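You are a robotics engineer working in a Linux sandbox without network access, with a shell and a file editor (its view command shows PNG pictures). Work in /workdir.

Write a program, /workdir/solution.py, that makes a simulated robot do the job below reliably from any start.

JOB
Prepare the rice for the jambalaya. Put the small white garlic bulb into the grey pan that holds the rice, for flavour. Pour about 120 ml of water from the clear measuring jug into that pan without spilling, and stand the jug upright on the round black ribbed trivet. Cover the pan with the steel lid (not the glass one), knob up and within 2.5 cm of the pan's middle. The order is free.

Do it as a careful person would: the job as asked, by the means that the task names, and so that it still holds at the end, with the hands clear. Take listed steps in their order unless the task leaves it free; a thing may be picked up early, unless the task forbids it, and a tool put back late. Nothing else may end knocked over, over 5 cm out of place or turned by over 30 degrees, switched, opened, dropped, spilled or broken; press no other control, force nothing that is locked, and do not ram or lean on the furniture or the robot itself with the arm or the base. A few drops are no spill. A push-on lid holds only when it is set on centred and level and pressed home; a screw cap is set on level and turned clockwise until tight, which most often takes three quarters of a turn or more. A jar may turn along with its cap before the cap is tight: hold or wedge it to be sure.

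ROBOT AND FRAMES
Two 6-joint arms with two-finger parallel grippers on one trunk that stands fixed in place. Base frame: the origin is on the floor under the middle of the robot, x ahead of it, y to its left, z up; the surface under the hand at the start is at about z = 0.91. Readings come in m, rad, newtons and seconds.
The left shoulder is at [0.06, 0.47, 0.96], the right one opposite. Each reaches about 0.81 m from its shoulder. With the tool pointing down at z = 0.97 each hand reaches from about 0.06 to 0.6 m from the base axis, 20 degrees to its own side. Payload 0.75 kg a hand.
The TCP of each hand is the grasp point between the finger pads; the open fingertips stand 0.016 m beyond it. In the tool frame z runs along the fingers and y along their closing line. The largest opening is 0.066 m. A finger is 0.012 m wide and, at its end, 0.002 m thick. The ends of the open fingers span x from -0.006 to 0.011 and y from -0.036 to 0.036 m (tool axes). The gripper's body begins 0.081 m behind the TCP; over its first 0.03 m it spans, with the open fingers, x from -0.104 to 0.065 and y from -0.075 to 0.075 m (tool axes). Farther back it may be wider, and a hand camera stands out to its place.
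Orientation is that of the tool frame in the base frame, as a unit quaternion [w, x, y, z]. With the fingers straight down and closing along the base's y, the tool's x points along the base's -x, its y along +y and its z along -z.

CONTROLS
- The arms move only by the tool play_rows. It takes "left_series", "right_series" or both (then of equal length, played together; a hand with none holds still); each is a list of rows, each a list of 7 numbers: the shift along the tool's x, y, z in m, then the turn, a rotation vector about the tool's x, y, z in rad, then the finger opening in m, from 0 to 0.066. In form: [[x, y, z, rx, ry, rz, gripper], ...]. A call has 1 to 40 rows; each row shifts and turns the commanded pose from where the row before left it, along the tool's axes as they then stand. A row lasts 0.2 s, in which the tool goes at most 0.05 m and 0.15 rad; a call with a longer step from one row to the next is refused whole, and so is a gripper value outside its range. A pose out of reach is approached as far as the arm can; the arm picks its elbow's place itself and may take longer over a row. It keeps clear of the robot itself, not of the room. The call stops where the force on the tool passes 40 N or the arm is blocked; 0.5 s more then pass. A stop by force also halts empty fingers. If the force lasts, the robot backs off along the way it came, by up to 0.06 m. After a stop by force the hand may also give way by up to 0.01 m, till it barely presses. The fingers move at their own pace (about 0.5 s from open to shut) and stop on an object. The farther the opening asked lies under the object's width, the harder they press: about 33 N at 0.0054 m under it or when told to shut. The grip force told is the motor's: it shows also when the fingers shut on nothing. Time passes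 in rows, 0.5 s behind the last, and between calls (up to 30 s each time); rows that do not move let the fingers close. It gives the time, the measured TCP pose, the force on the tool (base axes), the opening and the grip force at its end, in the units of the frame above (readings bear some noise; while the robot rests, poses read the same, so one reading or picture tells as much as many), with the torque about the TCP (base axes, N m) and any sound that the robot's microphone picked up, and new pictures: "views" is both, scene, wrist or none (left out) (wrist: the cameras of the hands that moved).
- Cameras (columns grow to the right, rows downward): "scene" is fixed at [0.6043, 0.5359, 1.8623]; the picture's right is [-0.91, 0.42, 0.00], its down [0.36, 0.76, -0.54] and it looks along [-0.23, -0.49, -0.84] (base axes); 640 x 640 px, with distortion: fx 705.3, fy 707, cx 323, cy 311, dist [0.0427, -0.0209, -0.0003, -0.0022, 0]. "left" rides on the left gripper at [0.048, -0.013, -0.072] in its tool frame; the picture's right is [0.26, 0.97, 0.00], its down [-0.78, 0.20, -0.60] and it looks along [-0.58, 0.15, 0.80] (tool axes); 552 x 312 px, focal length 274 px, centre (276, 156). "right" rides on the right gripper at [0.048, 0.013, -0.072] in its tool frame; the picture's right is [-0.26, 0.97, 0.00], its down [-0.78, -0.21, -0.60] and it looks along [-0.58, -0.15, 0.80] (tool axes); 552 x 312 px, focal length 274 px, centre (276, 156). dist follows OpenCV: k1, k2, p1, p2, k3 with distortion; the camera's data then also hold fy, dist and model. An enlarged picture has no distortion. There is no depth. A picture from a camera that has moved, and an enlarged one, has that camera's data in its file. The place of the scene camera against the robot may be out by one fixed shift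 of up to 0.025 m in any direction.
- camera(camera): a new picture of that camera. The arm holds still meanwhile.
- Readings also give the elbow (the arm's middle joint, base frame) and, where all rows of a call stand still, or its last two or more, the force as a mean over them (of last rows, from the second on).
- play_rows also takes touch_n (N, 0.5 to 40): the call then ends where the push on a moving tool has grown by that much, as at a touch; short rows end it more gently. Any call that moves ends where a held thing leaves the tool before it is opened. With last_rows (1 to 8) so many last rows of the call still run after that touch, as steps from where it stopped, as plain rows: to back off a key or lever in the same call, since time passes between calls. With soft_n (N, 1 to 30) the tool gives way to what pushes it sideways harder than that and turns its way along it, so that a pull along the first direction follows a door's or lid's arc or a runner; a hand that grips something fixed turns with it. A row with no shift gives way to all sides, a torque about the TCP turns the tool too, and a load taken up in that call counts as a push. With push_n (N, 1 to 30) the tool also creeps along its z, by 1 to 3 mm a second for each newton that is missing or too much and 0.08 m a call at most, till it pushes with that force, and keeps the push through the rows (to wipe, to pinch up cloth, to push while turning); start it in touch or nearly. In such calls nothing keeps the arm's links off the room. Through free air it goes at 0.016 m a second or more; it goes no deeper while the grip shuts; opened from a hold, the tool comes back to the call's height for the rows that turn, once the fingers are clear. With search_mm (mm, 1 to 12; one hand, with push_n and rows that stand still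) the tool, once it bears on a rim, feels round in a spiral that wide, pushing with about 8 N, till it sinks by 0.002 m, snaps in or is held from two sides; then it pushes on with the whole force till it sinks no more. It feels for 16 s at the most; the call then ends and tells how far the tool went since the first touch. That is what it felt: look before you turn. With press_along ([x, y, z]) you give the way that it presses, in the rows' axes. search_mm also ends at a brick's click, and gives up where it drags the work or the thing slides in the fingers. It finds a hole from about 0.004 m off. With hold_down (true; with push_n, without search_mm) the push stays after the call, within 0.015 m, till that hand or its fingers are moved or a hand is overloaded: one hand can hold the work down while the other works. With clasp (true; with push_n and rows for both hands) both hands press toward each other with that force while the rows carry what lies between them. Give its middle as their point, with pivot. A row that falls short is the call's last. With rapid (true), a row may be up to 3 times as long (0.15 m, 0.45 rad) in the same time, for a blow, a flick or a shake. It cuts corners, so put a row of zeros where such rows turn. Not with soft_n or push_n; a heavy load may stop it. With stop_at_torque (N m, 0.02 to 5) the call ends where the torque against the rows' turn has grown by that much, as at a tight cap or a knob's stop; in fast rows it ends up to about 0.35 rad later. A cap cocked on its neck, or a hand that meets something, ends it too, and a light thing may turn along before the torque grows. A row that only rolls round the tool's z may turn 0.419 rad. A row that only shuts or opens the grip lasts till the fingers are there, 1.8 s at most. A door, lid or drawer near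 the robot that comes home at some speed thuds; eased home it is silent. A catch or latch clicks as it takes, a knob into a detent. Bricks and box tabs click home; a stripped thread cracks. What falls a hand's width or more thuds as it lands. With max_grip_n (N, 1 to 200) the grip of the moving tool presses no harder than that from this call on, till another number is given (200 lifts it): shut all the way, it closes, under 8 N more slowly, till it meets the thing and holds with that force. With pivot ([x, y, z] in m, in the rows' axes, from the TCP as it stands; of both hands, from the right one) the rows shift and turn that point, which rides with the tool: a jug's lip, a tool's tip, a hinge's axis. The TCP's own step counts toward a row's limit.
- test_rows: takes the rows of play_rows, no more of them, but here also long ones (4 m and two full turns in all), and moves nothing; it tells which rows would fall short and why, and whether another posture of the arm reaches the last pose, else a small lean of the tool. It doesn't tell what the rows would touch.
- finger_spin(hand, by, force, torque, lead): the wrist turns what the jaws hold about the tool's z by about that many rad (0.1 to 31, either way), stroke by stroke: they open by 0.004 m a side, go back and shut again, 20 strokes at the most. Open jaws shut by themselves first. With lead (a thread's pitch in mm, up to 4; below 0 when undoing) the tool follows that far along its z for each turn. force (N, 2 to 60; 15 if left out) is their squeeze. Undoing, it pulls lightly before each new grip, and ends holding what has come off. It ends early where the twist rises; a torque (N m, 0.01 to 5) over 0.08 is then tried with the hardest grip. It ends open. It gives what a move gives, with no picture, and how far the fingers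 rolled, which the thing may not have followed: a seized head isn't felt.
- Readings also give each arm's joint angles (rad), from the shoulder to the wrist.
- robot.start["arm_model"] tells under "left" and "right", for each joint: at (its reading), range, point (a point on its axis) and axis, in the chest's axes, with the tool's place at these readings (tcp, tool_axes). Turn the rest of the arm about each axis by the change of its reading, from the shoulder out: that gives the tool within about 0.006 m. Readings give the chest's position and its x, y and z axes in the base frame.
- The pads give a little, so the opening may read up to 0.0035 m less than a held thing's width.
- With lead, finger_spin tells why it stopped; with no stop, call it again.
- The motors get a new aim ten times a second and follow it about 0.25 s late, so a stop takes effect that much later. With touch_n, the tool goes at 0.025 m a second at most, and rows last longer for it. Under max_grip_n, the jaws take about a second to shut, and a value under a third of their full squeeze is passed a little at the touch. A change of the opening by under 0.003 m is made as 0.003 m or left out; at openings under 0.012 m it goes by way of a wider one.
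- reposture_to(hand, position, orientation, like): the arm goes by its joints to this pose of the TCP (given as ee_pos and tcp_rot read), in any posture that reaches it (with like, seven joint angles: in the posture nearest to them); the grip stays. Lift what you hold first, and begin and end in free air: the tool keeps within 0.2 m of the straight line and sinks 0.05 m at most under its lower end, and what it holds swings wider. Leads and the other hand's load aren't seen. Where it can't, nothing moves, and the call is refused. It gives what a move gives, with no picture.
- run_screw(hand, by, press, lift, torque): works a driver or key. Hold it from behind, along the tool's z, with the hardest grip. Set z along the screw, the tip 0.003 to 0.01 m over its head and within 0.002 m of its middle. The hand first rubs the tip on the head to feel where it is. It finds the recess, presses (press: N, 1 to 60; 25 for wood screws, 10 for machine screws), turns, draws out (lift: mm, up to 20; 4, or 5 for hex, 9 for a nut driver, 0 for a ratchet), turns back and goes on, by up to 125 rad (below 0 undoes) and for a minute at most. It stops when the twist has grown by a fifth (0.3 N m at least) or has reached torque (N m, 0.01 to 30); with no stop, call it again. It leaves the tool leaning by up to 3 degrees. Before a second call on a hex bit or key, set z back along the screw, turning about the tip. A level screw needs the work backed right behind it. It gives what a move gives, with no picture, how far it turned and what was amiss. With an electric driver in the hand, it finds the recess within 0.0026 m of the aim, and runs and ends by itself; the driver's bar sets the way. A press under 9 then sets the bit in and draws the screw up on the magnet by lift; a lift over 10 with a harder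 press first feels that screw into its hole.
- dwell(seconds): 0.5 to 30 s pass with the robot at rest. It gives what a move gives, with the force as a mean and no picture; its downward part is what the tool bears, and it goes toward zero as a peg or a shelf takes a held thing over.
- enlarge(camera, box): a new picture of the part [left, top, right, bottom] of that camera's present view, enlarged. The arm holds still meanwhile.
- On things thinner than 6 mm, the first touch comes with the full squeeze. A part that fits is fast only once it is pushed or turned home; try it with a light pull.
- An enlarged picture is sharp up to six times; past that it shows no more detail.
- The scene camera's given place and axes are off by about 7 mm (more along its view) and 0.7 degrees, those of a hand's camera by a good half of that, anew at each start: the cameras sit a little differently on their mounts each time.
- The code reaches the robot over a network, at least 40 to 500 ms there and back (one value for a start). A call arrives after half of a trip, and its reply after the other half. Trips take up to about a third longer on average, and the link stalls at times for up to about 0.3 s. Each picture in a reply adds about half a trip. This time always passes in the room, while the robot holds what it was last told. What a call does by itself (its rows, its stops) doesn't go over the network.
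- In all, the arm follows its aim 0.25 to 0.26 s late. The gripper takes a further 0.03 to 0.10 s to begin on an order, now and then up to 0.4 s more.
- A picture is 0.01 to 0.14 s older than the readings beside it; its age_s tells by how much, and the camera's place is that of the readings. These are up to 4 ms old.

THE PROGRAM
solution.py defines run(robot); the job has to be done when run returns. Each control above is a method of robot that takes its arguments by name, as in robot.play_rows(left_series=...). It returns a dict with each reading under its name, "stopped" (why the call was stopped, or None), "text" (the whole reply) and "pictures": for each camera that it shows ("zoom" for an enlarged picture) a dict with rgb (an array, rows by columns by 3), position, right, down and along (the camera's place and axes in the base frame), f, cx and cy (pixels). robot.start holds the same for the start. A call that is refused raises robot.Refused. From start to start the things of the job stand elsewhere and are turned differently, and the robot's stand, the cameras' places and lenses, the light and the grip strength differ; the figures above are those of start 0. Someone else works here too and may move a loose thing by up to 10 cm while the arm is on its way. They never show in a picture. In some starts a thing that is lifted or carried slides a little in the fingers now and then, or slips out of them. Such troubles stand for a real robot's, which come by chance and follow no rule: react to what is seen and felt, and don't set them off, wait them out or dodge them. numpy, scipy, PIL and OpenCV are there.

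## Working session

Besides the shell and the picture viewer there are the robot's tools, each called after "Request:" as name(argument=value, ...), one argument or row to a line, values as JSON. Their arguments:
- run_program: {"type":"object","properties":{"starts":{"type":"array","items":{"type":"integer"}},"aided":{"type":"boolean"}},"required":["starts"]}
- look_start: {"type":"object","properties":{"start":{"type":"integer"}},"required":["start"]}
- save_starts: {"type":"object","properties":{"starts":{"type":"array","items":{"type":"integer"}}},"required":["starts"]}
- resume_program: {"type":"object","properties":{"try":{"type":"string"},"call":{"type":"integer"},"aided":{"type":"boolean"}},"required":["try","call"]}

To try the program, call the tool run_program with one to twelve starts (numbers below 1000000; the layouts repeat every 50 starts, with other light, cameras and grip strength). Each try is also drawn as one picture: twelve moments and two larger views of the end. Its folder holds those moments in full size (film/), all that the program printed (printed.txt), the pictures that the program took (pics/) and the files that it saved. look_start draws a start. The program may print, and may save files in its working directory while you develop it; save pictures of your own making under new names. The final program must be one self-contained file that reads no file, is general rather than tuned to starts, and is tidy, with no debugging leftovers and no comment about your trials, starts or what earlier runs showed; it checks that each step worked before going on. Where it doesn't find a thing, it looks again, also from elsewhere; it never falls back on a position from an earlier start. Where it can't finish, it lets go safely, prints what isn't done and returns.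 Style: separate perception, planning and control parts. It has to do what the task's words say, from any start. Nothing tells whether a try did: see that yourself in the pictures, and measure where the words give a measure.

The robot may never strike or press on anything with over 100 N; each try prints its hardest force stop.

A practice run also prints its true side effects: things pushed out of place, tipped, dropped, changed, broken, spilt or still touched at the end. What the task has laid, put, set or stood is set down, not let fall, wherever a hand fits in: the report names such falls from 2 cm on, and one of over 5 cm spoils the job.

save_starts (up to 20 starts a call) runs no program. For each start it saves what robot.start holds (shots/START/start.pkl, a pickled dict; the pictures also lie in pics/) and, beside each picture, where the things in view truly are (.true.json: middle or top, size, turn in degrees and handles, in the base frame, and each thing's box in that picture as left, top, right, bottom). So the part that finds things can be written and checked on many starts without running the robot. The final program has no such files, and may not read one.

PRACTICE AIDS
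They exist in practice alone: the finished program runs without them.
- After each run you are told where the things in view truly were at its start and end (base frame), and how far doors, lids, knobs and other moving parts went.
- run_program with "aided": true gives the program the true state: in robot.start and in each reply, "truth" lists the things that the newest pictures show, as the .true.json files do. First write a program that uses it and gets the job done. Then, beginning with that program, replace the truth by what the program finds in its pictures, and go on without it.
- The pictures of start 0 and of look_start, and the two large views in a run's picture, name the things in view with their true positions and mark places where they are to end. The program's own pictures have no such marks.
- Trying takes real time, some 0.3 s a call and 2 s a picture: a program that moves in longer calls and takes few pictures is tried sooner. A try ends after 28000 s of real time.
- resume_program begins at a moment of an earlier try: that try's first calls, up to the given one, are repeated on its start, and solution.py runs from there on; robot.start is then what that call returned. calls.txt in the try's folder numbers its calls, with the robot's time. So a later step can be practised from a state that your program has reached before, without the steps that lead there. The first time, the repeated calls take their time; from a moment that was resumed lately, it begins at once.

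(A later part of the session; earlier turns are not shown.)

```bash
cd /workdir && cat src/p7_job.py
```

```text
# ======================================================================================
# The job
# ======================================================================================

ATTEMPTS, MOST_ROUNDS = 6, 9
MOST_MISSING = 20  # of the water, when the jug's scale is read at the end
HIGHEST_FALL = 0.048  # of the garlic, where the hand does not fit into the pan
GRASP_PLANS = {GARLIC: Planner.garlic_grasp, LID: Planner.lid_grasp, JUG: Planner.jug_grasp}


class Job:
    def __init__(self, robot):
        self.robot, self.world = robot, World()
        self.left, self.right = self.arms = Arm(robot, "left"), Arm(robot, "right")
        self.scene = SceneCamera(robot, self.world, self.arms)
        self.world_shift = np.zeros(3)  # of the world against the robot's own frame
        self.twist_over_pan = np.eye(3)
        self.miss_at_jug = np.zeros(3)  # by how much the hand is off there, as shoves of the jug have shown
        self.taken_from = {}  # the place on the counter of each thing that has been picked up
        self.dosing = None

    def planner(self, arm):
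        return Planner(arm.side, arm.offset, arm.twist, self.world, self.scene.eye)

    @staticmethod
    def route_of(plan, purpose):
        if plan.cost == np.inf:
            raise Setback(f"there is no clear way to {purpose}")
        return plan.route[1:]

    # ---- getting about

    def travel(self, arm, goal):
        arm.move(self.planner(arm).travel(arm.tool, goal).route[1:], BRISK)

    def carry(self, arm, goal):
        plan = self.planner(arm).carry(arm.tool, goal, arm.load)
        arm.go(self.route_of(plan, f"carry the {arm.load.shape.name}"), STEADY, 0.006)

    def way_back(self, arm):
        plan = self.planner(arm).put_back(arm.tool, arm.load, self.taken_from[arm.load.shape])
        return self.route_of(plan, f"a place for the {arm.load.shape.name} on the counter")

    def stand_by(self, arm):
        """Take an empty hand to the side, and a full one back over the place of its load."""
        if arm.load and level_distance(arm.held.at, self.taken_from[arm.load.shape]) > 0.07:
            self.carry(arm, self.planner(arm).lift(self.way_back(arm)[-1], arm.load)[-1])
        elif not arm.load and arm.tool.gap_to(parking_pose(arm.side))[0] > 0.07:
            self.travel(arm, parking_pose(arm.side))

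    def look_down_at(self, arm, point):
        self.travel(arm, self.planner(arm).viewpoint(point, arm.mount))

    # ---- looking

    def search_with_hands(self, shape):
        for x, y in [(0.42, 0.15), (0.42, -0.2), (0.42, 0.38), (0.42, -0.4), (0.62, 0.2), (0.62, -0.25)]:
            arm = self.left if y > 0 else self.right
            if arm.load:
                continue
            self.look_down_at(arm, np.array([x, y, COUNTER]))
            view = arm.view()
            self.stand_by(arm)
            found = self.world.candidates(view, JUG_BODY if shape is JUG else shape, 0.025, 0.04)
            sighting = found[0] if found and found[0].merit > 0.62 else None
            if sighting and shape is JUG:
                sighting = with_heading(view, sighting.pose)
            if sighting:
                self.world.poses[shape] = Pose(sighting.pose.at * [1, 1, 0] + UP * COUNTER, yawed(sighting.pose.yaw))
                self.scene.confirm(shape, self.world[shape])
                return True
        return False

    def find(self, shape):
        """Bring a thing's place up to date: by a close look, a wide one, or from the hands."""
        if shape in self.world.poses and self.scene.confirm(shape, self.world[shape], 0.4):
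            return
        for arm in self.arms:
            self.stand_by(arm)
        if not (self.scene.find(shape) or self.search_with_hands(shape)):
            raise Setback(f"the {shape.name} is nowhere to be seen")

    def still_there(self, shape):
        if self.scene.drift(shape) > 0.008:
            raise Setback(f"the {shape.name} is not where it was")

    def calibrate(self, arm, angle):
        """See all standing things from the hand, and take any difference for an error of the arm."""
        sighting = register(arm.view(), self.world.poses, arm.tool.at, angle)
        if sighting and level_distance(sighting.pose(arm.tool.at), arm.tool.at) < 0.035:
            arm.correct_to(sighting.pose.inverse() @ arm.tool)

    def home_in(self, arm, shape, across):
        """See one thing from the hand, and take the difference for an error of the arm; tells if it was seen."""
        known, view = self.world[shape], arm.view()
        self.world.hide_others(view, shape, known)
        tilt, least = (0.002, SURELY_GARLIC) if shape is GARLIC else (0.065, 0.4)
        sighting = locate(view, shape, known, across, min(across, 0.025), tilt, least)
        if sighting:
            arm.correct_to(known @ sighting.pose.inverse() @ arm.tool)
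        else:
            self.still_there(shape)
        return bool(sighting)

    def measure_load(self, arm):
        """Correct the arm and the hold by how the scene camera sees the held thing; gives the pose seen."""
        sighting = arm.load.shape is not GARLIC and self.scene.sight_held(arm, arm.held)[1]
        if sighting:
            arm.correct_by_load(sighting.pose)
        return sighting and sighting.pose

    # ---- picking up

    def aim(self, arm, shape, across):
        """Correct the arm near a thing. The clear jug shows too little of itself there to the hand's camera."""
        if shape is JUG:
            self.still_there(shape)
            arm.correct_to(self.scene.sight_tool(arm) or arm.tool)
        else:
            self.home_in(arm, shape, across)

    def approach(self, arm, shape):
        """Look at a thing from above, choose a grasp and go to its start; gives the grip and the way in."""
        self.find(shape)
        arm.offset, arm.opening = self.world_shift, FULLY_OPEN
        arm.twist = self.twist_over_pan if arm is self.left else np.eye(3)
        self.look_down_at(arm, self.world[shape](UP * shape.height / 2))
        if shape is not GARLIC:
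            self.calibrate(arm, rad(8))
        elif not (self.home_in(arm, shape, 0.045) or self.home_in(arm, shape, 0.07)):
            self.world.rule_out_garlic()
            raise Setback("what looked like the garlic is something else")
        plan = GRASP_PLANS[shape](self.planner(arm), arm.tool)
        *way, standoff, near, grasp = self.route_of(plan, f"the {shape.name}")
        arm.go([*way, standoff], BRISK, 0.005)
        self.aim(arm, shape, 0.035 if shape is LID else 0.022)
        return plan.grip, standoff, near, grasp

    def check_jug_unshoved(self):
        """If the fingers have shoved the jug, the hand is farther that way than it seemed."""
        before = self.world[JUG]
        if self.scene.drift(JUG) > 0.008:
            if self.scene.confirm(JUG, before, 0.4):
                self.miss_at_jug = self.miss_at_jug + 0.005 * level_direction(bearing(self.world[JUG].at - before.at))
            raise Setback(f"the {JUG.name} is not where it was")

    def close_in(self, arm, grip, near, grasp):
        shape = grip.shape
        arm.opening = min(grip.opening + 0.012, FULLY_OPEN)
        arm.go([near], STEADY, 0.003)
        self.aim(arm, shape, 0.014)
        if shape is JUG:
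            arm.offset = arm.offset + self.miss_at_jug
        arm.settle(near, 0.005)
        arm.go([near.towards(grasp, 0.42)], GENTLE, 0.003)
        arm.opening = grip.opening
        arm.go([grasp], GENTLE, 0.003)
        if shape is JUG:
            self.check_jug_unshoved()
        else:
            self.home_in(arm, shape, 0.014)
            arm.settle(grasp, 0.004)
        arm.grip(Load.taken(grip, self.world[shape], arm.tool))
        if self.world[shape].at[2] < COUNTER + TRIVET_HEIGHT / 2:
            self.taken_from[shape] = self.world[shape].at

    def try_hold(self, arm):
        """Lift the load a little and see that it holds. The grip on the knob narrows when that slides."""
        shape = arm.load.shape
        _, free, up = self.planner(arm).lift(arm.tool, arm.load)
        if shape is JUG:
            arm.leads.bear_jug()
        arm.move([free.towards(up, 0.2)], GENTLE)
        if shape is LID and arm.grip_width - arm.width > 0.0015:
            raise Setback(f"the {shape.name} slides in the fingers")
        seen = shape is JUG and self.measure_load(arm)
        if seen and seen.at[2] < COUNTER + 0.01:
            raise Setback(f"the {arm.forget_load().shape.name} did not come up with the hand")

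    def pick(self, arm, shape):
        grip, standoff, near, grasp = self.approach(arm, shape)
        try:
            self.close_in(arm, grip, near, grasp)
            self.try_hold(arm)
        except Setback:
            if arm.load:
                arm.lower(grasp)
                arm.release()
            arm.set_fingers(grip.opening)
            arm.move([near, standoff], STEADY)
            raise
        del self.world.poses[shape]
        if shape is JUG and self.dosing:
            self.dosing.note_new_grip()

    def take_jug(self):
        """Take the jug by its handle. If the planner has it taken by the rim, that is to turn it first."""
        arm = self.right
        for _ in range(3):
            if not arm.load:
                self.pick(arm, JUG)
            if arm.load.grip is BY_HANDLE:
                return
            planner = self.planner(arm)
            route = self.route_of(planner.restand(arm.tool, arm.load, planner.handy_stands(self.taken_from[JUG])),
                                  "turn the jug")
            self.put_down(arm, route)
        raise Setback("the jug's handle is out of reach")

    # ---- setting down

    def hold_at(self, arm, pose_for):
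        """Bring the held thing, as the scene camera sees it, to the pose that goes with its present heading."""
        for _ in range(3):
            self.measure_load(arm)
            goal = pose_for(arm.held.yaw)
            distance, angle = arm.held.gap_to(goal)
            if distance > 0.004 or angle > rad(1.5):
                arm.go([arm.load.tool_for(goal)], GENTLE, 0.003)
            if distance < 0.015 and angle < rad(4):
                break
        return goal

    def set_down(self, arm, seat, support):
        plan = self.planner(arm).set_down(arm.tool, arm.load, seat)
        self.put_down(arm, self.route_of(plan, f"the {support.name}"), support)

    def put_down(self, arm, route, support=None):
        """Follow a route that ends over a support or the counter, lower the load onto it and take the hand away."""
        shape, seat = arm.load.shape, (route[-1] @ arm.load.in_tool).at - UP * HOVER
        arm.go(route, STEADY, 0.006)
        seated = self.hold_at(arm, lambda heading: Pose(seat + UP * HOVER, yawed(heading))).shifted(-UP * HOVER)
        hover = arm.tool
        try:
            if support:
                self.still_there(support)
            arm.lower(arm.load.tool_for(seated))
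            if support:
                self.still_there(support)
        except Setback:
            arm.move([hover], GENTLE)
            raise
        if support is PAN:
            self.ease_lid_in(arm, seated)
        arm.release()
        self.world.poses[shape] = seated
        arm.move([arm.tool.advanced(-0.06)], (0.05, 0.2))
        self.stand_by(arm)

    def ease_lid_in(self, arm, seated):
        """A lid whose skirt has caught on the rim is cocked, and drops in when it is slid toward its low side."""
        for _ in range(3):
            _, sighting = self.scene.sight_held(arm, seated)
            if not sighting or sighting.pose.tilt < rad(1.2):
                return
            arm.slide(0.004 * level_direction(bearing(sighting.pose.axes[:, 2])))

    def check_seated(self, shape, seat, tolerance):
        pose = self.scene.confirm(shape, self.world[shape], 0.4)
        if not pose:
            raise Setback(f"the {shape.name} is not where it was set down")
        self.world.poses[shape] = self.scene.on_level(pose, seat[2] + shape.radius * np.sin(pose.tilt))
        if level_distance(self.world[shape].at, seat) > tolerance or pose.tilt > rad(8):
            raise Setback(f"the {shape.name} does not sit well")

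    def go_over_pan(self, arm):
        """Take the garlic over the pan, by way of a look at the rim; gives that pose and the lowest one under it."""
        self.find(PAN)
        arm.offset, arm.twist = self.world_shift, self.twist_over_pan
        *way, entry, bottom = self.route_of(self.planner(arm).into_pan(arm.tool, arm.load), "the pan")
        peek = self.planner(arm).peek_at_pan(entry, arm.mount)
        if peek:
            arm.go([*way, peek], (0.12, 0.6), 0.012)
            self.calibrate(arm, rad(6))
            *way, entry, bottom = self.route_of(self.planner(arm).into_pan(arm.tool, arm.load), "the pan")
        arm.go([*way, entry], STEADY, 0.006)
        self.still_there(PAN)
        return entry, bottom

    def lay_in_pan(self, arm, entry, bottom):
        """Let the garlic go on the pan's floor, or as close over it as the rim lets the hand get."""
        with arm.leaning_freely():
            try:
                arm.go([entry.towards(bottom, 0.3)], STEADY, 0.004)
                self.still_there(PAN)
                arm.sink(bottom, 0.012)
                self.still_there(PAN)
                if arm.tool.at[2] - arm.load.held_at[2] - COUNTER - PAN_FLOOR > HIGHEST_FALL:
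                    raise Setback("the hand does not get deep enough into the pan")
                arm.release()
            finally:
                arm.move([entry.shifted(UP * 0.015)], (0.05, 0.3))

    # ---- pouring

    def water_in_hand(self):
        """The water in the held jug. While that is hard to make out, the jug is shown in other places.

        The hold is corrected only if the jug has turned in the fingers, so that the rounds of pouring compare well.
        """
        arm, readings = self.right, []
        for look in range(3):
            if look == 1:
                self.carry(arm, self.planner(arm).raised(arm.tool, 0.035))
            elif look == 2:
                self.stand_by(arm)
            view, sighting = self.scene.sight_held(arm, arm.held)
            if sighting:
                readings.append((sighting.snugness, water_in(view, sighting.pose)))
                if sighting.snugness > CLEARLY_SEEN:
                    if (arm.held.inverse() @ sighting.pose).tilt > rad(2.2):
                        arm.correct_by_load(sighting.pose)
                    break
        if not readings:
            raise Setback("the jug in the hand cannot be made out")
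        return max(readings)[1]

    def tip(self, heading, tilt):
        """Tip the jug over the pan, hold it till the stream has died down, and right it; gives the deepest pose."""
        arm, planner = self.right, self.planner(self.right)
        sweep = planner.tipping(arm.load, heading, tilt)

        def nod(to, speed, rest=1):
            arm.move([planner.nodded(arm.tool, arm.load, heading, to)], (0.05, speed), rest)

        try:
            arm.go(sweep[1:], (0.07, rad(13)), 0.008)
            self.still_there(PAN)
            nod(tilt - rad(1.5), rad(4))
            nod(tilt, rad(3), rest=12)
            deepest = arm.tool
            nod(tilt - LAST_NOD, rad(12))
            return deepest
        finally:
            if arm.load:
                way_back = [pose for pose in sweep[:0:-1] if (pose @ arm.load.in_tool).tilt < arm.held.tilt - rad(3)]
                arm.move(way_back + sweep[:1], (0.07, rad(14)), rest=4)

    def pour(self):
        """Pour in rounds; the water's level shows what each has given, and so how far to tip the jug next.

        A jug that has turned in the fingers is taken to have had the lesser tilt, so as not to pour too much.
        """
        arm = self.right
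        self.find(PAN)
        arm.go(self.route_of(self.planner(arm).pour(arm.tool, arm.load), "the side of the pan"), STEADY, 0.006)
        upright = self.hold_at(arm, lambda heading: pouring_pose(self.world[PAN], heading, 0.0))
        volume = self.water_in_hand()
        self.dosing = self.dosing or Dosing(volume)
        self.dosing.volume = volume
        while not self.dosing.enough:
            if self.dosing.rounds >= MOST_ROUNDS:
                raise Trouble("too little water came out of the jug")
            if arm.held.gap_to(upright)[0] > 0.025:
                self.carry(arm, arm.load.tool_for(upright))
            hold, deepest = arm.load.in_tool, self.tip(upright.yaw, self.dosing.next_tilt())
            volume = self.water_in_hand()
            self.dosing.note(volume, min((deepest @ hold).tilt, (deepest @ arm.load.in_tool).tilt))

    # ---- the steps

    def survey(self):
        """Find everything, then learn from a look into the pan how the world lies against the robot."""
        for arm in self.arms:
            self.stand_by(arm)
        for shape in (PAN, LID, TRIVET, JUG, GARLIC):
            self.find(shape)
        self.world.note_jars(self.scene.view_of(self.scene.picture), 0.027)
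        self.world.note_jars(self.right.view(), 0.04)
        self.look_down_at(self.left, self.world[PAN](UP * PAN_HEIGHT / 2))
        self.home_in(self.left, PAN, 0.075)
        self.calibrate(self.left, rad(6))
        self.still_there(PAN)
        self.world_shift, self.twist_over_pan = self.left.offset, self.left.twist

    def garlic_in_pan(self):
        """Look into the pan; the part of its floor that the rim hides counts if the counter is bare."""
        self.look_down_at(self.left, self.world[PAN](UP * PAN_HEIGHT / 2))
        self.calibrate(self.left, rad(6))
        inside = garlic_shows_in(self.left.view(), self.world[PAN])
        self.stand_by(self.left)
        self.find(PAN)
        return inside or not self.scene.find(GARLIC)

    def add_garlic(self):
        arm = self.left
        if not arm.load:
            if GARLIC in self.taken_from and GARLIC not in self.world.poses and self.garlic_in_pan():
                return
            self.pick(arm, GARLIC)
        self.lay_in_pan(arm, *self.go_over_pan(arm))
        if not self.garlic_in_pan():
            raise Setback("the garlic is not in the pan")

    def add_water(self):
        """Pour, stand the jug on the trivet, and read its scale once more as it stands."""
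        self.take_jug()
        if not (self.dosing and self.dosing.enough):
            self.pour()
        self.find(TRIVET)
        self.set_down(self.right, self.world.jug_seat, TRIVET)
        self.world.water = self.dosing.volume
        self.check_seated(JUG, self.world.jug_seat, 0.035)
        print(f"Water poured into the pan: {self.dosing.at_first - self.world.water:.0f} ml")
        if self.world.water - self.dosing.volume + self.dosing.missing > MOST_MISSING:
            self.dosing.volume = self.world.water
            raise Setback("too little water is in the pan")

    def cover_pan(self):
        if not self.left.load:
            self.pick(self.left, LID)
        self.find(PAN)
        self.set_down(self.left, self.world.lid_seat, PAN)
        self.check_seated(LID, self.world.lid_seat, 0.019)

    def attempt(self, step):
        """Try a step again after a setback. A load with which it has failed twice is put back, to be taken anew."""
        for _ in range(ATTEMPTS - 1):
            try:
                for arm in self.arms:
                    if arm.load and arm.load.setbacks == 2:
                        self.put_down(arm, self.way_back(arm))
                return step()
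            except Setback as setback:
                print(f"Trying again, because {setback}.")
                for arm in self.arms:
                    if arm.load:
                        arm.load.setbacks += 1
        return step()

    def wind_up(self):
        """Put back whatever is still held, and take the hands away."""
        for arm in self.arms:
            try:
                if arm.load:
                    self.put_down(arm, self.way_back(arm))
                self.stand_by(arm)
            except (Trouble, self.robot.Refused) as trouble:
                print(f"The {arm.side} arm stays where it is, because {trouble}.")


def run(robot):
    job = Job(robot)
    steps = [("find the things", job.survey), ("put the garlic into the pan", job.add_garlic),
             ("pour the water and stand the jug on the trivet", job.add_water), ("cover the pan", job.cover_pan)]
    for number, (_, step) in enumerate(steps):
        try:
            job.attempt(step)
        except (Trouble, robot.Refused) as trouble:
            print(f"Stopping, because {trouble}. Not done: " + ", ".join(name for name, _ in steps[number:]) + ".")
            job.wind_up()
            return
    print("Done.")
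```

```bash
cd /workdir && cat src/p1_engine.py | sed -n 1,215p; cat dev/wrap.py; cat dev/fits.py; cat dev/lib.py
```

```text
# ======================================================================================
# Perception: pictures and outline fitting
# ======================================================================================

GROUP = 4  # neighbouring outline points that are judged together
CLEARLY_SEEN = 0.55  # a fit that is this snug is good enough to read the jug's scale by
SURELY_GARLIC = 0.58  # other light patches look so much like the garlic that it takes this much support


class View:
    """One picture, with the camera that took it."""

    def __init__(self, picture, camera=None):
        self.rgb = picture["rgb"].astype(np.float32)
        self.height, self.width = self.rgb.shape[:2]
        self.camera = camera or self.reported_camera(picture)
        self.focal = np.array([picture["f"], picture.get("fy", picture["f"])])
        self.centre = np.array([picture["cx"], picture["cy"]]) - 0.5
        self.distortion = picture.get("dist")
        self.usable = np.zeros((self.height, self.width), np.float32)
        self.usable[3:-3, 3:-3] = 1
        grey = self.rgb.mean(axis=2)
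        red, green, blue = np.moveaxis(self.rgb, 2, 0)
        self.layers = {"light": np.log(grey + 25),
                       "teal": (0.75 * green + 0.25 * blue - red) / (grey + 40),
                       "warm": (red - blue) / (grey + 40)}
        self.slopes = {}

    @staticmethod
    def reported_camera(picture):
        axes = np.column_stack([picture["right"], picture["down"], picture["along"]])
        return Pose(np.array(picture["position"], float), Rotation.from_matrix(axes).as_matrix())

    def project(self, points):
        local = (points - self.camera.at) @ self.camera.axes
        flat = local[..., :2] / np.maximum(local[..., 2:], 1e-3)
        if self.distortion is not None:
            k1, k2, p1, p2, k3 = self.distortion
            x, y = np.moveaxis(np.clip(flat, -1.2, 1.2), -1, 0)
            r2 = x * x + y * y
            gain = r2 * (k1 + r2 * (k2 + r2 * k3))
            flat = flat + np.stack([x * gain + 2 * p1 * x * y + p2 * (r2 + 2 * x * x),
                                    y * gain + 2 * p2 * x * y + p1 * (r2 + 2 * y * y)], axis=-1)
        return flat * self.focal + self.centre

    def place_of(self, pixel, height):
        """Where the ray through a pixel passes a height."""
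        ray = self.camera.axes @ [*((pixel - self.centre) / self.focal), 1.0]
        return self.camera.at + ray * (height - self.camera.at[2]) / min(ray[2], -1e-3)

    def pixels_per_metre(self, point):
        return self.focal[0] / max((point - self.camera.at) @ self.camera.axes[:, 2], 0.02)

    @staticmethod
    def sample(image, pixels):
        rows = pixels.reshape(-1, pixels.shape[-2], 2).astype(np.float32)
        parts = [cv2.remap(image, rows[i:i + 30000], None, cv2.INTER_LINEAR) for i in range(0, len(rows), 30000)]
        return np.concatenate(parts).reshape(pixels.shape[:-1] + image.shape[2:])

    def shows(self, pixels):
        return self.sample(self.usable, pixels) > 0.99

    def frames(self, points, margin):
        """Which points lie in the picture or within a margin around it."""
        pixels, size = self.project(points), np.array([self.width, self.height])
        return (np.abs(pixels - size / 2) < size / 2 + margin).all(axis=-1)

    def hide(self, points):
        """Ignore the part of the picture that a convex body covers."""
        ahead = points[(points - self.camera.at) @ self.camera.axes[:, 2] > 0.01]
        if len(ahead) > 2:
            hull = cv2.convexHull(np.clip(self.project(ahead), -5000, 5000).round().astype(np.int32))
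            cv2.fillConvexPoly(self.usable, hull, 0)
            cv2.polylines(self.usable, [hull], True, 0, 7)

    def slope(self, layer, blur, pixels, normals):
        """First and second derivative of a layer across an outline, in units of the blur."""
        if (layer, blur) not in self.slopes:
            smooth = cv2.GaussianBlur(self.layers[layer], (0, 0), blur)
            dy, dx = np.gradient(smooth)
            xx = cv2.Sobel(smooth, -1, 2, 0, ksize=1)
            yy = cv2.Sobel(smooth, -1, 0, 2, ksize=1)
            self.slopes[layer, blur] = (np.dstack([dx, dy]) * (2.5 * blur),
                                        np.dstack([xx, np.gradient(dx, axis=0), yy]) * (2.5 * blur ** 2))
        first, second = (self.sample(image, pixels) for image in self.slopes[layer, blur])
        nx, ny = normals[..., 0], normals[..., 1]
        return (first[..., 0] * nx + first[..., 1] * ny,
                second[..., 0] * nx * nx + 2 * second[..., 1] * nx * ny + second[..., 2] * ny * ny)

    def contrast(self, kind, blur, pixels, normals, pool=lambda values: values):
        """How well the picture shows an edge of this kind; 1 is just distinct."""
        step, bend = map(pool, self.slope("light", blur, pixels, normals))
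        if kind == "dark inside":
            return np.maximum(step, 0) / 0.2
        if kind == "finger":
            return np.maximum(step, -0.7 * step) / 0.11
        if kind == "step":
            return np.abs(step) / 0.06
        if kind == "glint":
            return np.maximum(-bend, 0) / 0.03
        if kind == "glass":
            return np.hypot(step, bend) / 0.03
        if kind == "water":
            fading = -pool(self.slope("teal", blur, pixels, normals)[0])
            return np.maximum(fading / 0.02 + np.minimum(np.abs(step), 0.15) / 0.15, 0)
        fading = -pool(self.slope("warm", blur, pixels, normals)[0])
        return np.maximum(fading / 0.03 + np.minimum(np.abs(step), 0.3) / 0.2, 0)


def clarity(contrast):
    return contrast ** 2 / (1 + contrast ** 2)


def outward(pixels):
    """Normals of a pictured curve; they point out of a circle that runs anticlockwise seen from above."""
    tangent = np.gradient(pixels, axis=-2)
    tangent /= np.linalg.norm(tangent, axis=-1, keepdims=True) + 1e-9
    return np.stack([-tangent[..., 1], tangent[..., 0]], axis=-1)


def match(view, curves, blur, shifts, rotations=np.eye(3), stride=GROUP):
    """Mean clarity of an outline, given as (kind, points) pairs, in each of many places."""
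    total, shown, count = 0, 0, 0
    for kind, points in curves:
        pixels = view.project(points[::stride] @ np.swapaxes(rotations, -1, -2) + shifts[:, None])
        visible = view.shows(pixels)
        total = total + (clarity(view.contrast(kind, blur, pixels, outward(pixels))) * visible).sum(axis=1)
        shown = shown + visible.sum(axis=1)
        count += pixels.shape[1]
    return total / np.maximum(shown, 0.6 * count)


def peaks(places, scores, apart, count):
    """The best places that lie apart from each other."""
    scores, found = scores.copy(), []
    for _ in range(min(count, len(scores))):
        best = np.argmax(scores)
        if scores[best] > 0:
            found.append(places[best])
        scores[np.linalg.norm(places - places[best], axis=1) < apart] = 0
    return found


def nearest_edges(view, kind, pixels, normals, reach, blur):
    """For each group of outline points: how far across it the best edge lies, and its clarity."""
    across = np.arange(-np.ceil(2 * reach + 1), np.ceil(2 * reach + 1) + 0.1, 0.5 * blur)
    probes = pixels[:, None] + normals[:, None] * across[:, None]

    def pool(values):
        return values.reshape(-1, GROUP, len(across)).mean(axis=1)

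    contrast = view.contrast(kind, blur, probes, normals[:, None], pool)
    visible = pool(view.shows(probes)) == 1
    left, middle, right = contrast[:, :-2], contrast[:, 1:-1], contrast[:, 2:]
    summit = (middle > left) & (middle >= right) & visible[:, 1:-1]
    merit = summit * middle / (2 + middle) * np.exp(-0.5 * (across[1:-1] / reach) ** 2)
    chosen = np.arange(len(merit)), merit.argmax(axis=1)
    left, middle, right = left[chosen], middle[chosen], right[chosen]
    fine = np.clip(0.5 * (right - left) / np.maximum(2 * middle - left - right, 1e-9), -0.5, 0.5)
    in_sight = visible[:, len(across) // 2]
    return across[1:-1][chosen[1]] + fine * 0.5 * blur, clarity(middle) * summit[chosen] * in_sight, in_sight


@dataclass
class Sighting:
    pose: Pose
    support: float  # the share of the visible outline that lies on clear edges
    shown: float  # the share of the outline that is in the picture
    snugness: float  # like the support, but counting only edges that lie right on the outline

    @property
    def merit(self):
        return self.support * min(1.0, self.shown / 0.6)

    def beats(self, least):
        """Whether the support is enough; the less is shown, the more it takes."""
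        return self.shown > 0.15 and self.support > least + 0.3 * max(0.6 - self.shown, 0)


def fit_outline(view, curves, pose, spread, reach, slack=1.0, pivot=None):
    """Shift and turn a rigid outline, given in its own frame, until it lies on edges of the picture.

    spread tells how far it is expected from pose (three shifts, three turns), reach how many
    pixels off it may begin, and slack how many it may stay off for want of a perfect model.
    """
    points = np.concatenate([curve for _, curve in curves])
    ends = np.cumsum([len(curve) for _, curve in curves])[:-1]
    pivot = pose(points.mean(axis=0)) if pivot is None else pivot
    spread, offset = np.asarray(spread, float), np.zeros(6)

    def placed(offset):
        return pose.turned(turn(offset[3:] * spread[3:]), pivot).shifted(offset[:3] * spread[:3])

    for width in [*np.geomspace(max(reach, 1.5 * slack), 1.5 * slack, 6), 1.5 * slack]:
        pixels = view.project(placed(offset)(points))
        parts = np.split(pixels, ends)
        normals = [outward(part) for part in parts]
        edges = [nearest_edges(view, kind, part, normal, width, 2.0 if width > 4 else 1.0)
                 for (kind, _), part, normal in zip(curves, parts, normals)]
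        gaps, weights, seen = (np.concatenate(part) for part in zip(*edges))
        moves = np.stack([view.project(placed(offset + 0.01 * axis)(points)) - pixels for axis in np.eye(6)])
        jacobian = (moves * np.concatenate(normals)).sum(axis=2).reshape(6, -1, GROUP).mean(axis=2).T / 0.01
        step, noise = np.zeros(6), 0.6 * width
        for _ in range(5):
            trust = weights / (1 + ((gaps - jacobian @ step) / noise) ** 2) ** 2 / noise ** 2
            information = jacobian.T @ (jacobian * trust[:, None]) + np.eye(6)
            step = np.linalg.solve(information, jacobian.T @ (trust * gaps) - offset)
        offset += step
    shares, misfit = weights / max(seen.sum(), 1), np.abs(gaps) / slack
    return Sighting(placed(offset), shares @ (misfit < 1.5), seen.mean(), shares @ np.exp(-misfit ** 2))


# ---------------- development wrapper
import pickle, time, traceback
np.set_printoptions(precision=4, suppress=True, linewidth=200)
_TN={'pan':'rice pan','steel lid':'steel lid','trivet':'trivet','garlic':'garlic bulb','jug':'measuring jug'}
class _Rec:
    def __init__(s,robot): s.robot=robot; s.start=robot.start; s.Refused=robot.Refused; s.n=0; s.calls=[]; s.fits=[]; s.T={}; s.t=0; s.note(robot.start); s.f=open('log.txt','w')
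    def note(s,r):
        seen=set()
        for t in r.get('truth',[]):
            if 'centre' in t and t['name'] not in seen: s.T[t['name']]=t; seen.add(t['name'])
        s.t=r.get('time_s',s.t)
    def log(s,*a): print(f'[{s.n} {s.t:.0f}s]',*a,file=s.f,flush=True)
    def __getattr__(s,name):
        def f(**kw):
            t0=time.time(); r=getattr(s.robot,name)(**kw); s.n+=1; s.note(r); s.calls.append((s.n,name,kw,dict(r),time.time()-t0))
            extra=[l for l in r['text'].split('\n') if not l.startswith(('left_','right_','time_s','chest','left joints','right joints','stops so far','taken')) and 'of its own' not in l]
            if extra: s.log(name,extra)
            return r
        return f
def _true(name):
    t=_R.T.get(_TN[name])
    if t is None: return None
    c=np.array(t['centre'],float); c[2]=t['foot_top_z'][0]; a=rad(t['yaw'])
    if name=='jug': c=c-0.013*level_direction(a)
    return Pose(c,yawed(a)),t['tilt']
_mm=lambda v:np.round(np.asarray(v)*1000).astype(int).tolist()
def _note(view,shape,guess,s,least,who,t0,args=None):
    _R.fits.append(dict(n=_R.n,who=who,shape=[k for k in('JUG','JUG_BODY','PAN','LID','TRIVET','GARLIC') if globals()[k] is shape][0],cam=(view.camera.at,view.camera.axes),usable=view.usable>0,guess=(guess.at,guess.axes),args=args,pose=s and (s.pose.at,s.pose.axes),merit=s and s.merit,truth=_R.T.get(_TN[shape.name])))
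    if s is None: _R.log(who,shape.name,'NONE'); return None
    tr=_true(shape.name); h=UP*shape.height/2
    _R.log(who,shape.name,f'sup {s.support:.2f}/{s.snugness:.2f}/{s.shown:.2f}{"" if s.beats(least) else " REJECTED"} shift',_mm(s.pose(h)-guess(h)),'turn',np.degrees(rotvec_of(s.pose.axes@guess.axes.T)).round(1),f'tilt {np.degrees(s.pose.tilt):.1f}',(f'true {_mm(s.pose.at-tr[0].at)} t{tr[1]}'+(f' y{np.degrees(wrapped(s.pose.yaw-tr[0].yaw)):.0f}' if shape is JUG else '')) if tr and who!='home_in' else '')
_locate=locate
def locate(view,shape,guess,across,vertical,tilt,least=0.45,swing=np.pi):
    who=traceback.extract_stack(limit=2)[0].name
    if who in('locate','<genexpr>'): return _locate(view,shape,guess,across,vertical,tilt,least)
    t0=time.time(); s=_locate(view,shape,guess,across,vertical,tilt,least,swing)
    _note(view,shape,guess,s or _locate(view,shape,guess,across,vertical,tilt,-1.0,swing),least if s else 2,who,t0,(across,vertical,tilt,least,swing))
    return s
_refine=refine
def refine(view,shape,pose,*a,**k):
    s=_refine(view,shape,pose,*a,**k)
    if traceback.extract_stack(limit=2)[0].name=='drift': _note(view,shape,pose,s,shape.least_support,'drift',0)
    return s
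_register=register
def register(view,things,tcp,angle):
    s=_register(view,things,tcp,angle)
    _R.fits.append(dict(n=_R.n,who='register',shape=None,cam=(view.camera.at,view.camera.axes),usable=view.usable>0,things={k:(things[globals()[k]].at,things[globals()[k]].axes) for k in('JUG','PAN','LID','TRIVET','GARLIC') if globals()[k] in things},tcp=tcp,angle=angle,pose=s and (s.pose.at,s.pose.axes),merit=s and s.merit))
    _R.log('register',s and f'sup {s.support:.2f}/{s.shown:.2f} tcp {_mm(s.pose.inverse()(tcp)-tcp)} turn {np.degrees(rotvec_of(s.pose.axes.T)).round(1)}')
    return s
_sf=sight_fingers
def sight_fingers(view,tool,opening,across):
    P=_sf(view,tool,opening,across)
    _R.fits.append(dict(n=_R.n,who='fingers',shape=None,cam=(view.camera.at,view.camera.axes),usable=view.usable>0,guess=(tool.at,tool.axes),opening=opening,pose=P and (P.at,P.axes),merit=None))
    _R.log('fingers',P and f'in tool {_mm(tool.inverse()(P.at))} turn {np.degrees(rotvec_of(tool.axes.T@P.axes)).round(1)}'); return P
_gs=garlic_shows_in
def garlic_shows_in(view,pan):
    r=_gs(view,pan); _R.log('garlic shows',r); return r
_wi=water_in
def water_in(view,jug,**k):
    r=_wi(view,jug,**k)
    if 'step' not in k: _R.log('water %.1f keeps at %.2f'%(r,np.degrees(tilt_keeping(r))))
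    return r
def _traced(cls,name,after):
    f=getattr(cls,name)
    def g(self,*a,**k):
        try: r=f(self,*a,**k)
        except Exception as e: _R.log(name,'raised',repr(e)); raise
        _R.log(name,after(self,a,r)); return r
    setattr(cls,name,g)
_traced(Arm,'settle',lambda s,a,r:f'{s.side} left {_mm(a[0].at-s.tool.at)} {np.degrees(s.tool.gap_to(a[0])[1]):.1f}deg q2 {_mm(s.leads.edges[:,1])} offset {_mm(s.offset)} twist {np.degrees(rotvec_of(s.twist)).round(1)}')
_traced(Arm,'grip',lambda s,a,r:f'{a[0].shape.name} rim={a[0].grip is BY_RIM} width {s.width} truth {_R.T.get(_TN[a[0].shape.name],{}).get("centre")}')
_traced(Arm,'sink',lambda s,a,r:f'left {_mm(a[0].at-s.tool.at)} truth {_R.T.get(_TN[s.load.shape.name],{}).get("centre")}')
_traced(Arm,'release',lambda s,a,r:f'width {s.width} tool {s.tool.at}')
_traced(Job,'tip',lambda s,a,r:f'aimed {np.degrees(a[1]):.2f} reached {np.degrees((r@s.right.load.in_tool).tilt):.2f}')
_ro=Job.route_of
def _route_of(plan,purpose):
    g=plan.route[-1] if plan.route else None
    _R.log('plan',purpose,f'{plan.cost:.2f}',g and f'{g.at} heading {np.degrees(wrapped(bearing(g.axes[:,1])-np.pi/2)):.0f} lean {np.degrees(np.arccos(-g.axes[2,2])):.0f}'); return _ro(plan,purpose)
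Job.route_of=staticmethod(_route_of)
_print=print
def print(*a,**k):
    _print(*a,**k)
    if 'file' not in k: _R.log('PRINT',*a)
_run=run
def run(robot):
    global _R
    _R=_Rec(robot)
    try: (_MAIN if '_MAIN' in globals() else _run)(_R)
    except Exception: print(traceback.format_exc())
    finally: pickle.dump((_R.start,_R.calls,_R.fits),open('calls.pkl','wb'))
_lhl=locate_held_lid
def locate_held_lid(view,guess,hinge):
    s=_lhl(view,guess,hinge); _note(view,LID,guess,s,0.45,'sight_held',0); return s
# fits.py cols scale run:n,n,n ...
exec(open('/workdir/dev/lib.py').read())
ims=[]
for a in sys.argv[3:]:
    run,ns=a.split(':'); C=calls(run)
    for f in C[2]:
        if (ns.isalpha() and (ns==f['who'] or ns.upper()==f['shape'])) or str(f['n']) in ns.split(','): ims.append(showfit(C,f,float(sys.argv[2])))
mont(ims,int(sys.argv[1]))
import sys,glob,pickle,json,time
import numpy as np
np.set_printoptions(precision=4,suppress=True,linewidth=200)
for f in sorted(glob.glob('/workdir/src/p*.py')): exec(compile(open(f).read(),f,'exec'))
def shot(s):
    d=pickle.load(open(f'/workdir/shots/{s}/start.pkl','rb')); T={}
    for c in ['scene','left','right']:
        for t in json.load(open(f'/workdir/shots/{s}/pics/000_{c}.true.json'))['things']:
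            if 'centre' in t: T.setdefault(t['name'],t)
            elif t['name']=='trivet': T.setdefault('trivet',dict(t,centre=t['top'][:2]+[0.919]))
    return d,T
def tool_of(r,side):
    q=r[side+'_tcp_rot']; return Pose(np.array(r[side+'_ee_pos']),Rotation.from_quat([*q[1:],q[0]]).as_matrix())
def draw(view,curves,scale=1,crop=None,col=(0,0,255),im=None,every=2):
    if im is None: im=cv2.resize(view.rgb[...,::-1].astype(np.uint8),None,fx=scale,fy=scale,interpolation=cv2.INTER_CUBIC)
    for k,p in curves:
        for u,v in ((view.project(p)[::every]+0.5)*scale-0.5).round().astype(int):
            if 0<=u<im.shape[1] and 0<=v<im.shape[0]: im[v,u]=col; im[min(v+1,im.shape[0]-1),u]=col
    return im
def mont(ims,cols,name='a.png',scale=1):
    rows=[]
    for k in range(0,len(ims),cols):
        r=ims[k:k+cols]; H=max(i.shape[0] for i in r)
        rows.append(np.hstack([np.pad(i,((0,H-i.shape[0]),(0,0),(0,0))) for i in r]))
    W=max(r.shape[1] for r in rows)
    im=np.vstack([np.pad(r,((0,0),(0,W-r.shape[1]),(0,0))) for r in rows])
    if scale!=1: im=cv2.resize(im,None,fx=scale,fy=scale,interpolation=cv2.INTER_AREA)
    cv2.imwrite('/workdir/pics/'+name,im)
def calls(run): return pickle.load(open(f'/workdir/runs/{run}/calls.pkl','rb'))
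def truths(r):
    T={}
    for t in r.get('truth',[]):
        if 'centre' in t: T.setdefault(t['name'],t)
    return T
def true_pose(T,name):
    t=T[name]; c=np.array(t['centre'],float); c[2]=t.get('foot_top_z',[0.91])[0]; a=rad(t['yaw'])
    if name=='measuring jug': c=c-0.013*level_direction(a)
    return Pose(c,yawed(a))
def flank(eye,heights,radii,kind):
    slope=np.gradient(radii,heights); rho=np.hypot(eye[0],eye[1])
    half=np.arccos(np.clip((radii+slope*(eye[2]-heights))/rho,-1,1)); out=[]
    for s in (1,-1):
        a=bearing(eye)+s*half; p=np.column_stack([radii*np.cos(a),radii*np.sin(a),heights]); out.append((kind,p[::s]))
    return out
def mount_of(st,side):
    p=st['pictures'][side]; M=tool_of(st,side).inverse()@View.reported_camera(p); v=View(p,M); c=finger_outline(0.066)
    g=np.mgrid[-12:13:1.5,-12:13:1.5,-8:9:4].reshape(3,-1).T/1000
    f=fit_outline(v,c,Pose(g[match(v,c,2.0,g).argmax()],np.eye(3)),[0.005]*3+[0.007]*3,6)
    return f.pose.inverse()@M
def handview(r,last,side,M):
    T=tool_of(last,side); v=View(r['pictures'][side],T@M)
    for sd in(1,-1): v.hide(T(np.vstack([finger_corners(last[side+'_gripper_width'],sd,z) for z in(0.016,-0.045,-0.07)])))
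    return v,T
def fitview(C,f):
    st,cs,_=C; r=[c for c in cs if c[0]==f['n']][0][3]; p=list(r['pictures'].values())[0]
    v=View(p,Pose(*f['cam'])); v.usable=f['usable'].astype(np.float32); return v
def showfit(C,f,scale=1,pose=None):
    v=fitview(C,f)
    if f['who']=='register':
        im=cv2.resize((v.rgb[...,::-1]*(0.6+0.4*v.usable[...,None])).astype(np.uint8),None,fx=scale,fy=scale,interpolation=cv2.INTER_CUBIC)
        cs=[(k,Pose(*P)(q)) for sh,P in f['things'].items() for k,q in globals()[sh].curves(v,Pose(*P))]
        draw(v,cs,scale,im=im,col=(255,0,0),every=4); P=pose or (f['pose'] and Pose(*f['pose']))
        if P: draw(v,[(k,P(q)) for k,q in cs],scale,im=im)
        cv2.putText(im,f"{f['n']} reg {f['merit'] and round(f['merit'],2)}",(4,14),0,0.5,(0,255,0),1); return im
    if f['who']=='fingers':
        g=Pose(*f['guess']); cs=finger_silhouette(g.inverse()(v.camera.at),f['opening'])
        im=cv2.resize((v.rgb[...,::-1]*(0.6+0.4*v.usable[...,None])).astype(np.uint8),None,fx=scale,fy=scale,interpolation=cv2.INTER_CUBIC)
        draw(v,[(k,g(p)) for k,p in cs],scale,im=im,col=(255,0,0),every=3)
        if f['pose']: draw(v,[(k,Pose(*f['pose'])(p)) for k,p in cs],scale,im=im,every=1)
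        cv2.putText(im,f"{f['n']} fingers",(4,14),0,0.5,(0,255,0),1); return im
    S=globals()[f['shape']]; g=Pose(*f['guess'])
    im=cv2.resize((v.rgb[...,::-1]*(0.6+0.4*v.usable[...,None])).astype(np.uint8),None,fx=scale,fy=scale,interpolation=cv2.INTER_CUBIC)
    draw(v,[(k,g(p)) for k,p in S.curves(v,g)],scale,im=im,col=(255,0,0),every=3)
    P=pose or (f['pose'] and Pose(*f['pose']))
    if P: draw(v,[(k,P(p)) for k,p in S.curves(v,P)],scale,im=im,col=(0,0,255),every=2)
    cv2.putText(im,f"{f['n']} {f['who']} {f['merit'] and round(f['merit'],2)}",(4,14),0,0.5,(0,255,0),1); return im
```

```bash
cd /workdir && grep -n "least_support" src/*.py; ls runs | tail -12; ls runs/031 runs/032 runs/032/*
```

```text
src/p3_find.py:73:    least_support: float  # that it has in a close look, even when something hovers over it
src/p4_world.py:136:        if not sighting.beats(shape.least_support) or (shape is GARLIC and not shape.plausible(view, sighting.pose)):
031_start205
031_start206
031_start207
031_start208
031_start209
031_start210
031_start211
032_start205
032_start208
033_start205
034_start205
035_start208ls: cannot access 'runs/031': No such file or directory
ls: cannot access 'runs/032': No such file or directory
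ls: cannot access 'runs/032/*': No such file or directory
```

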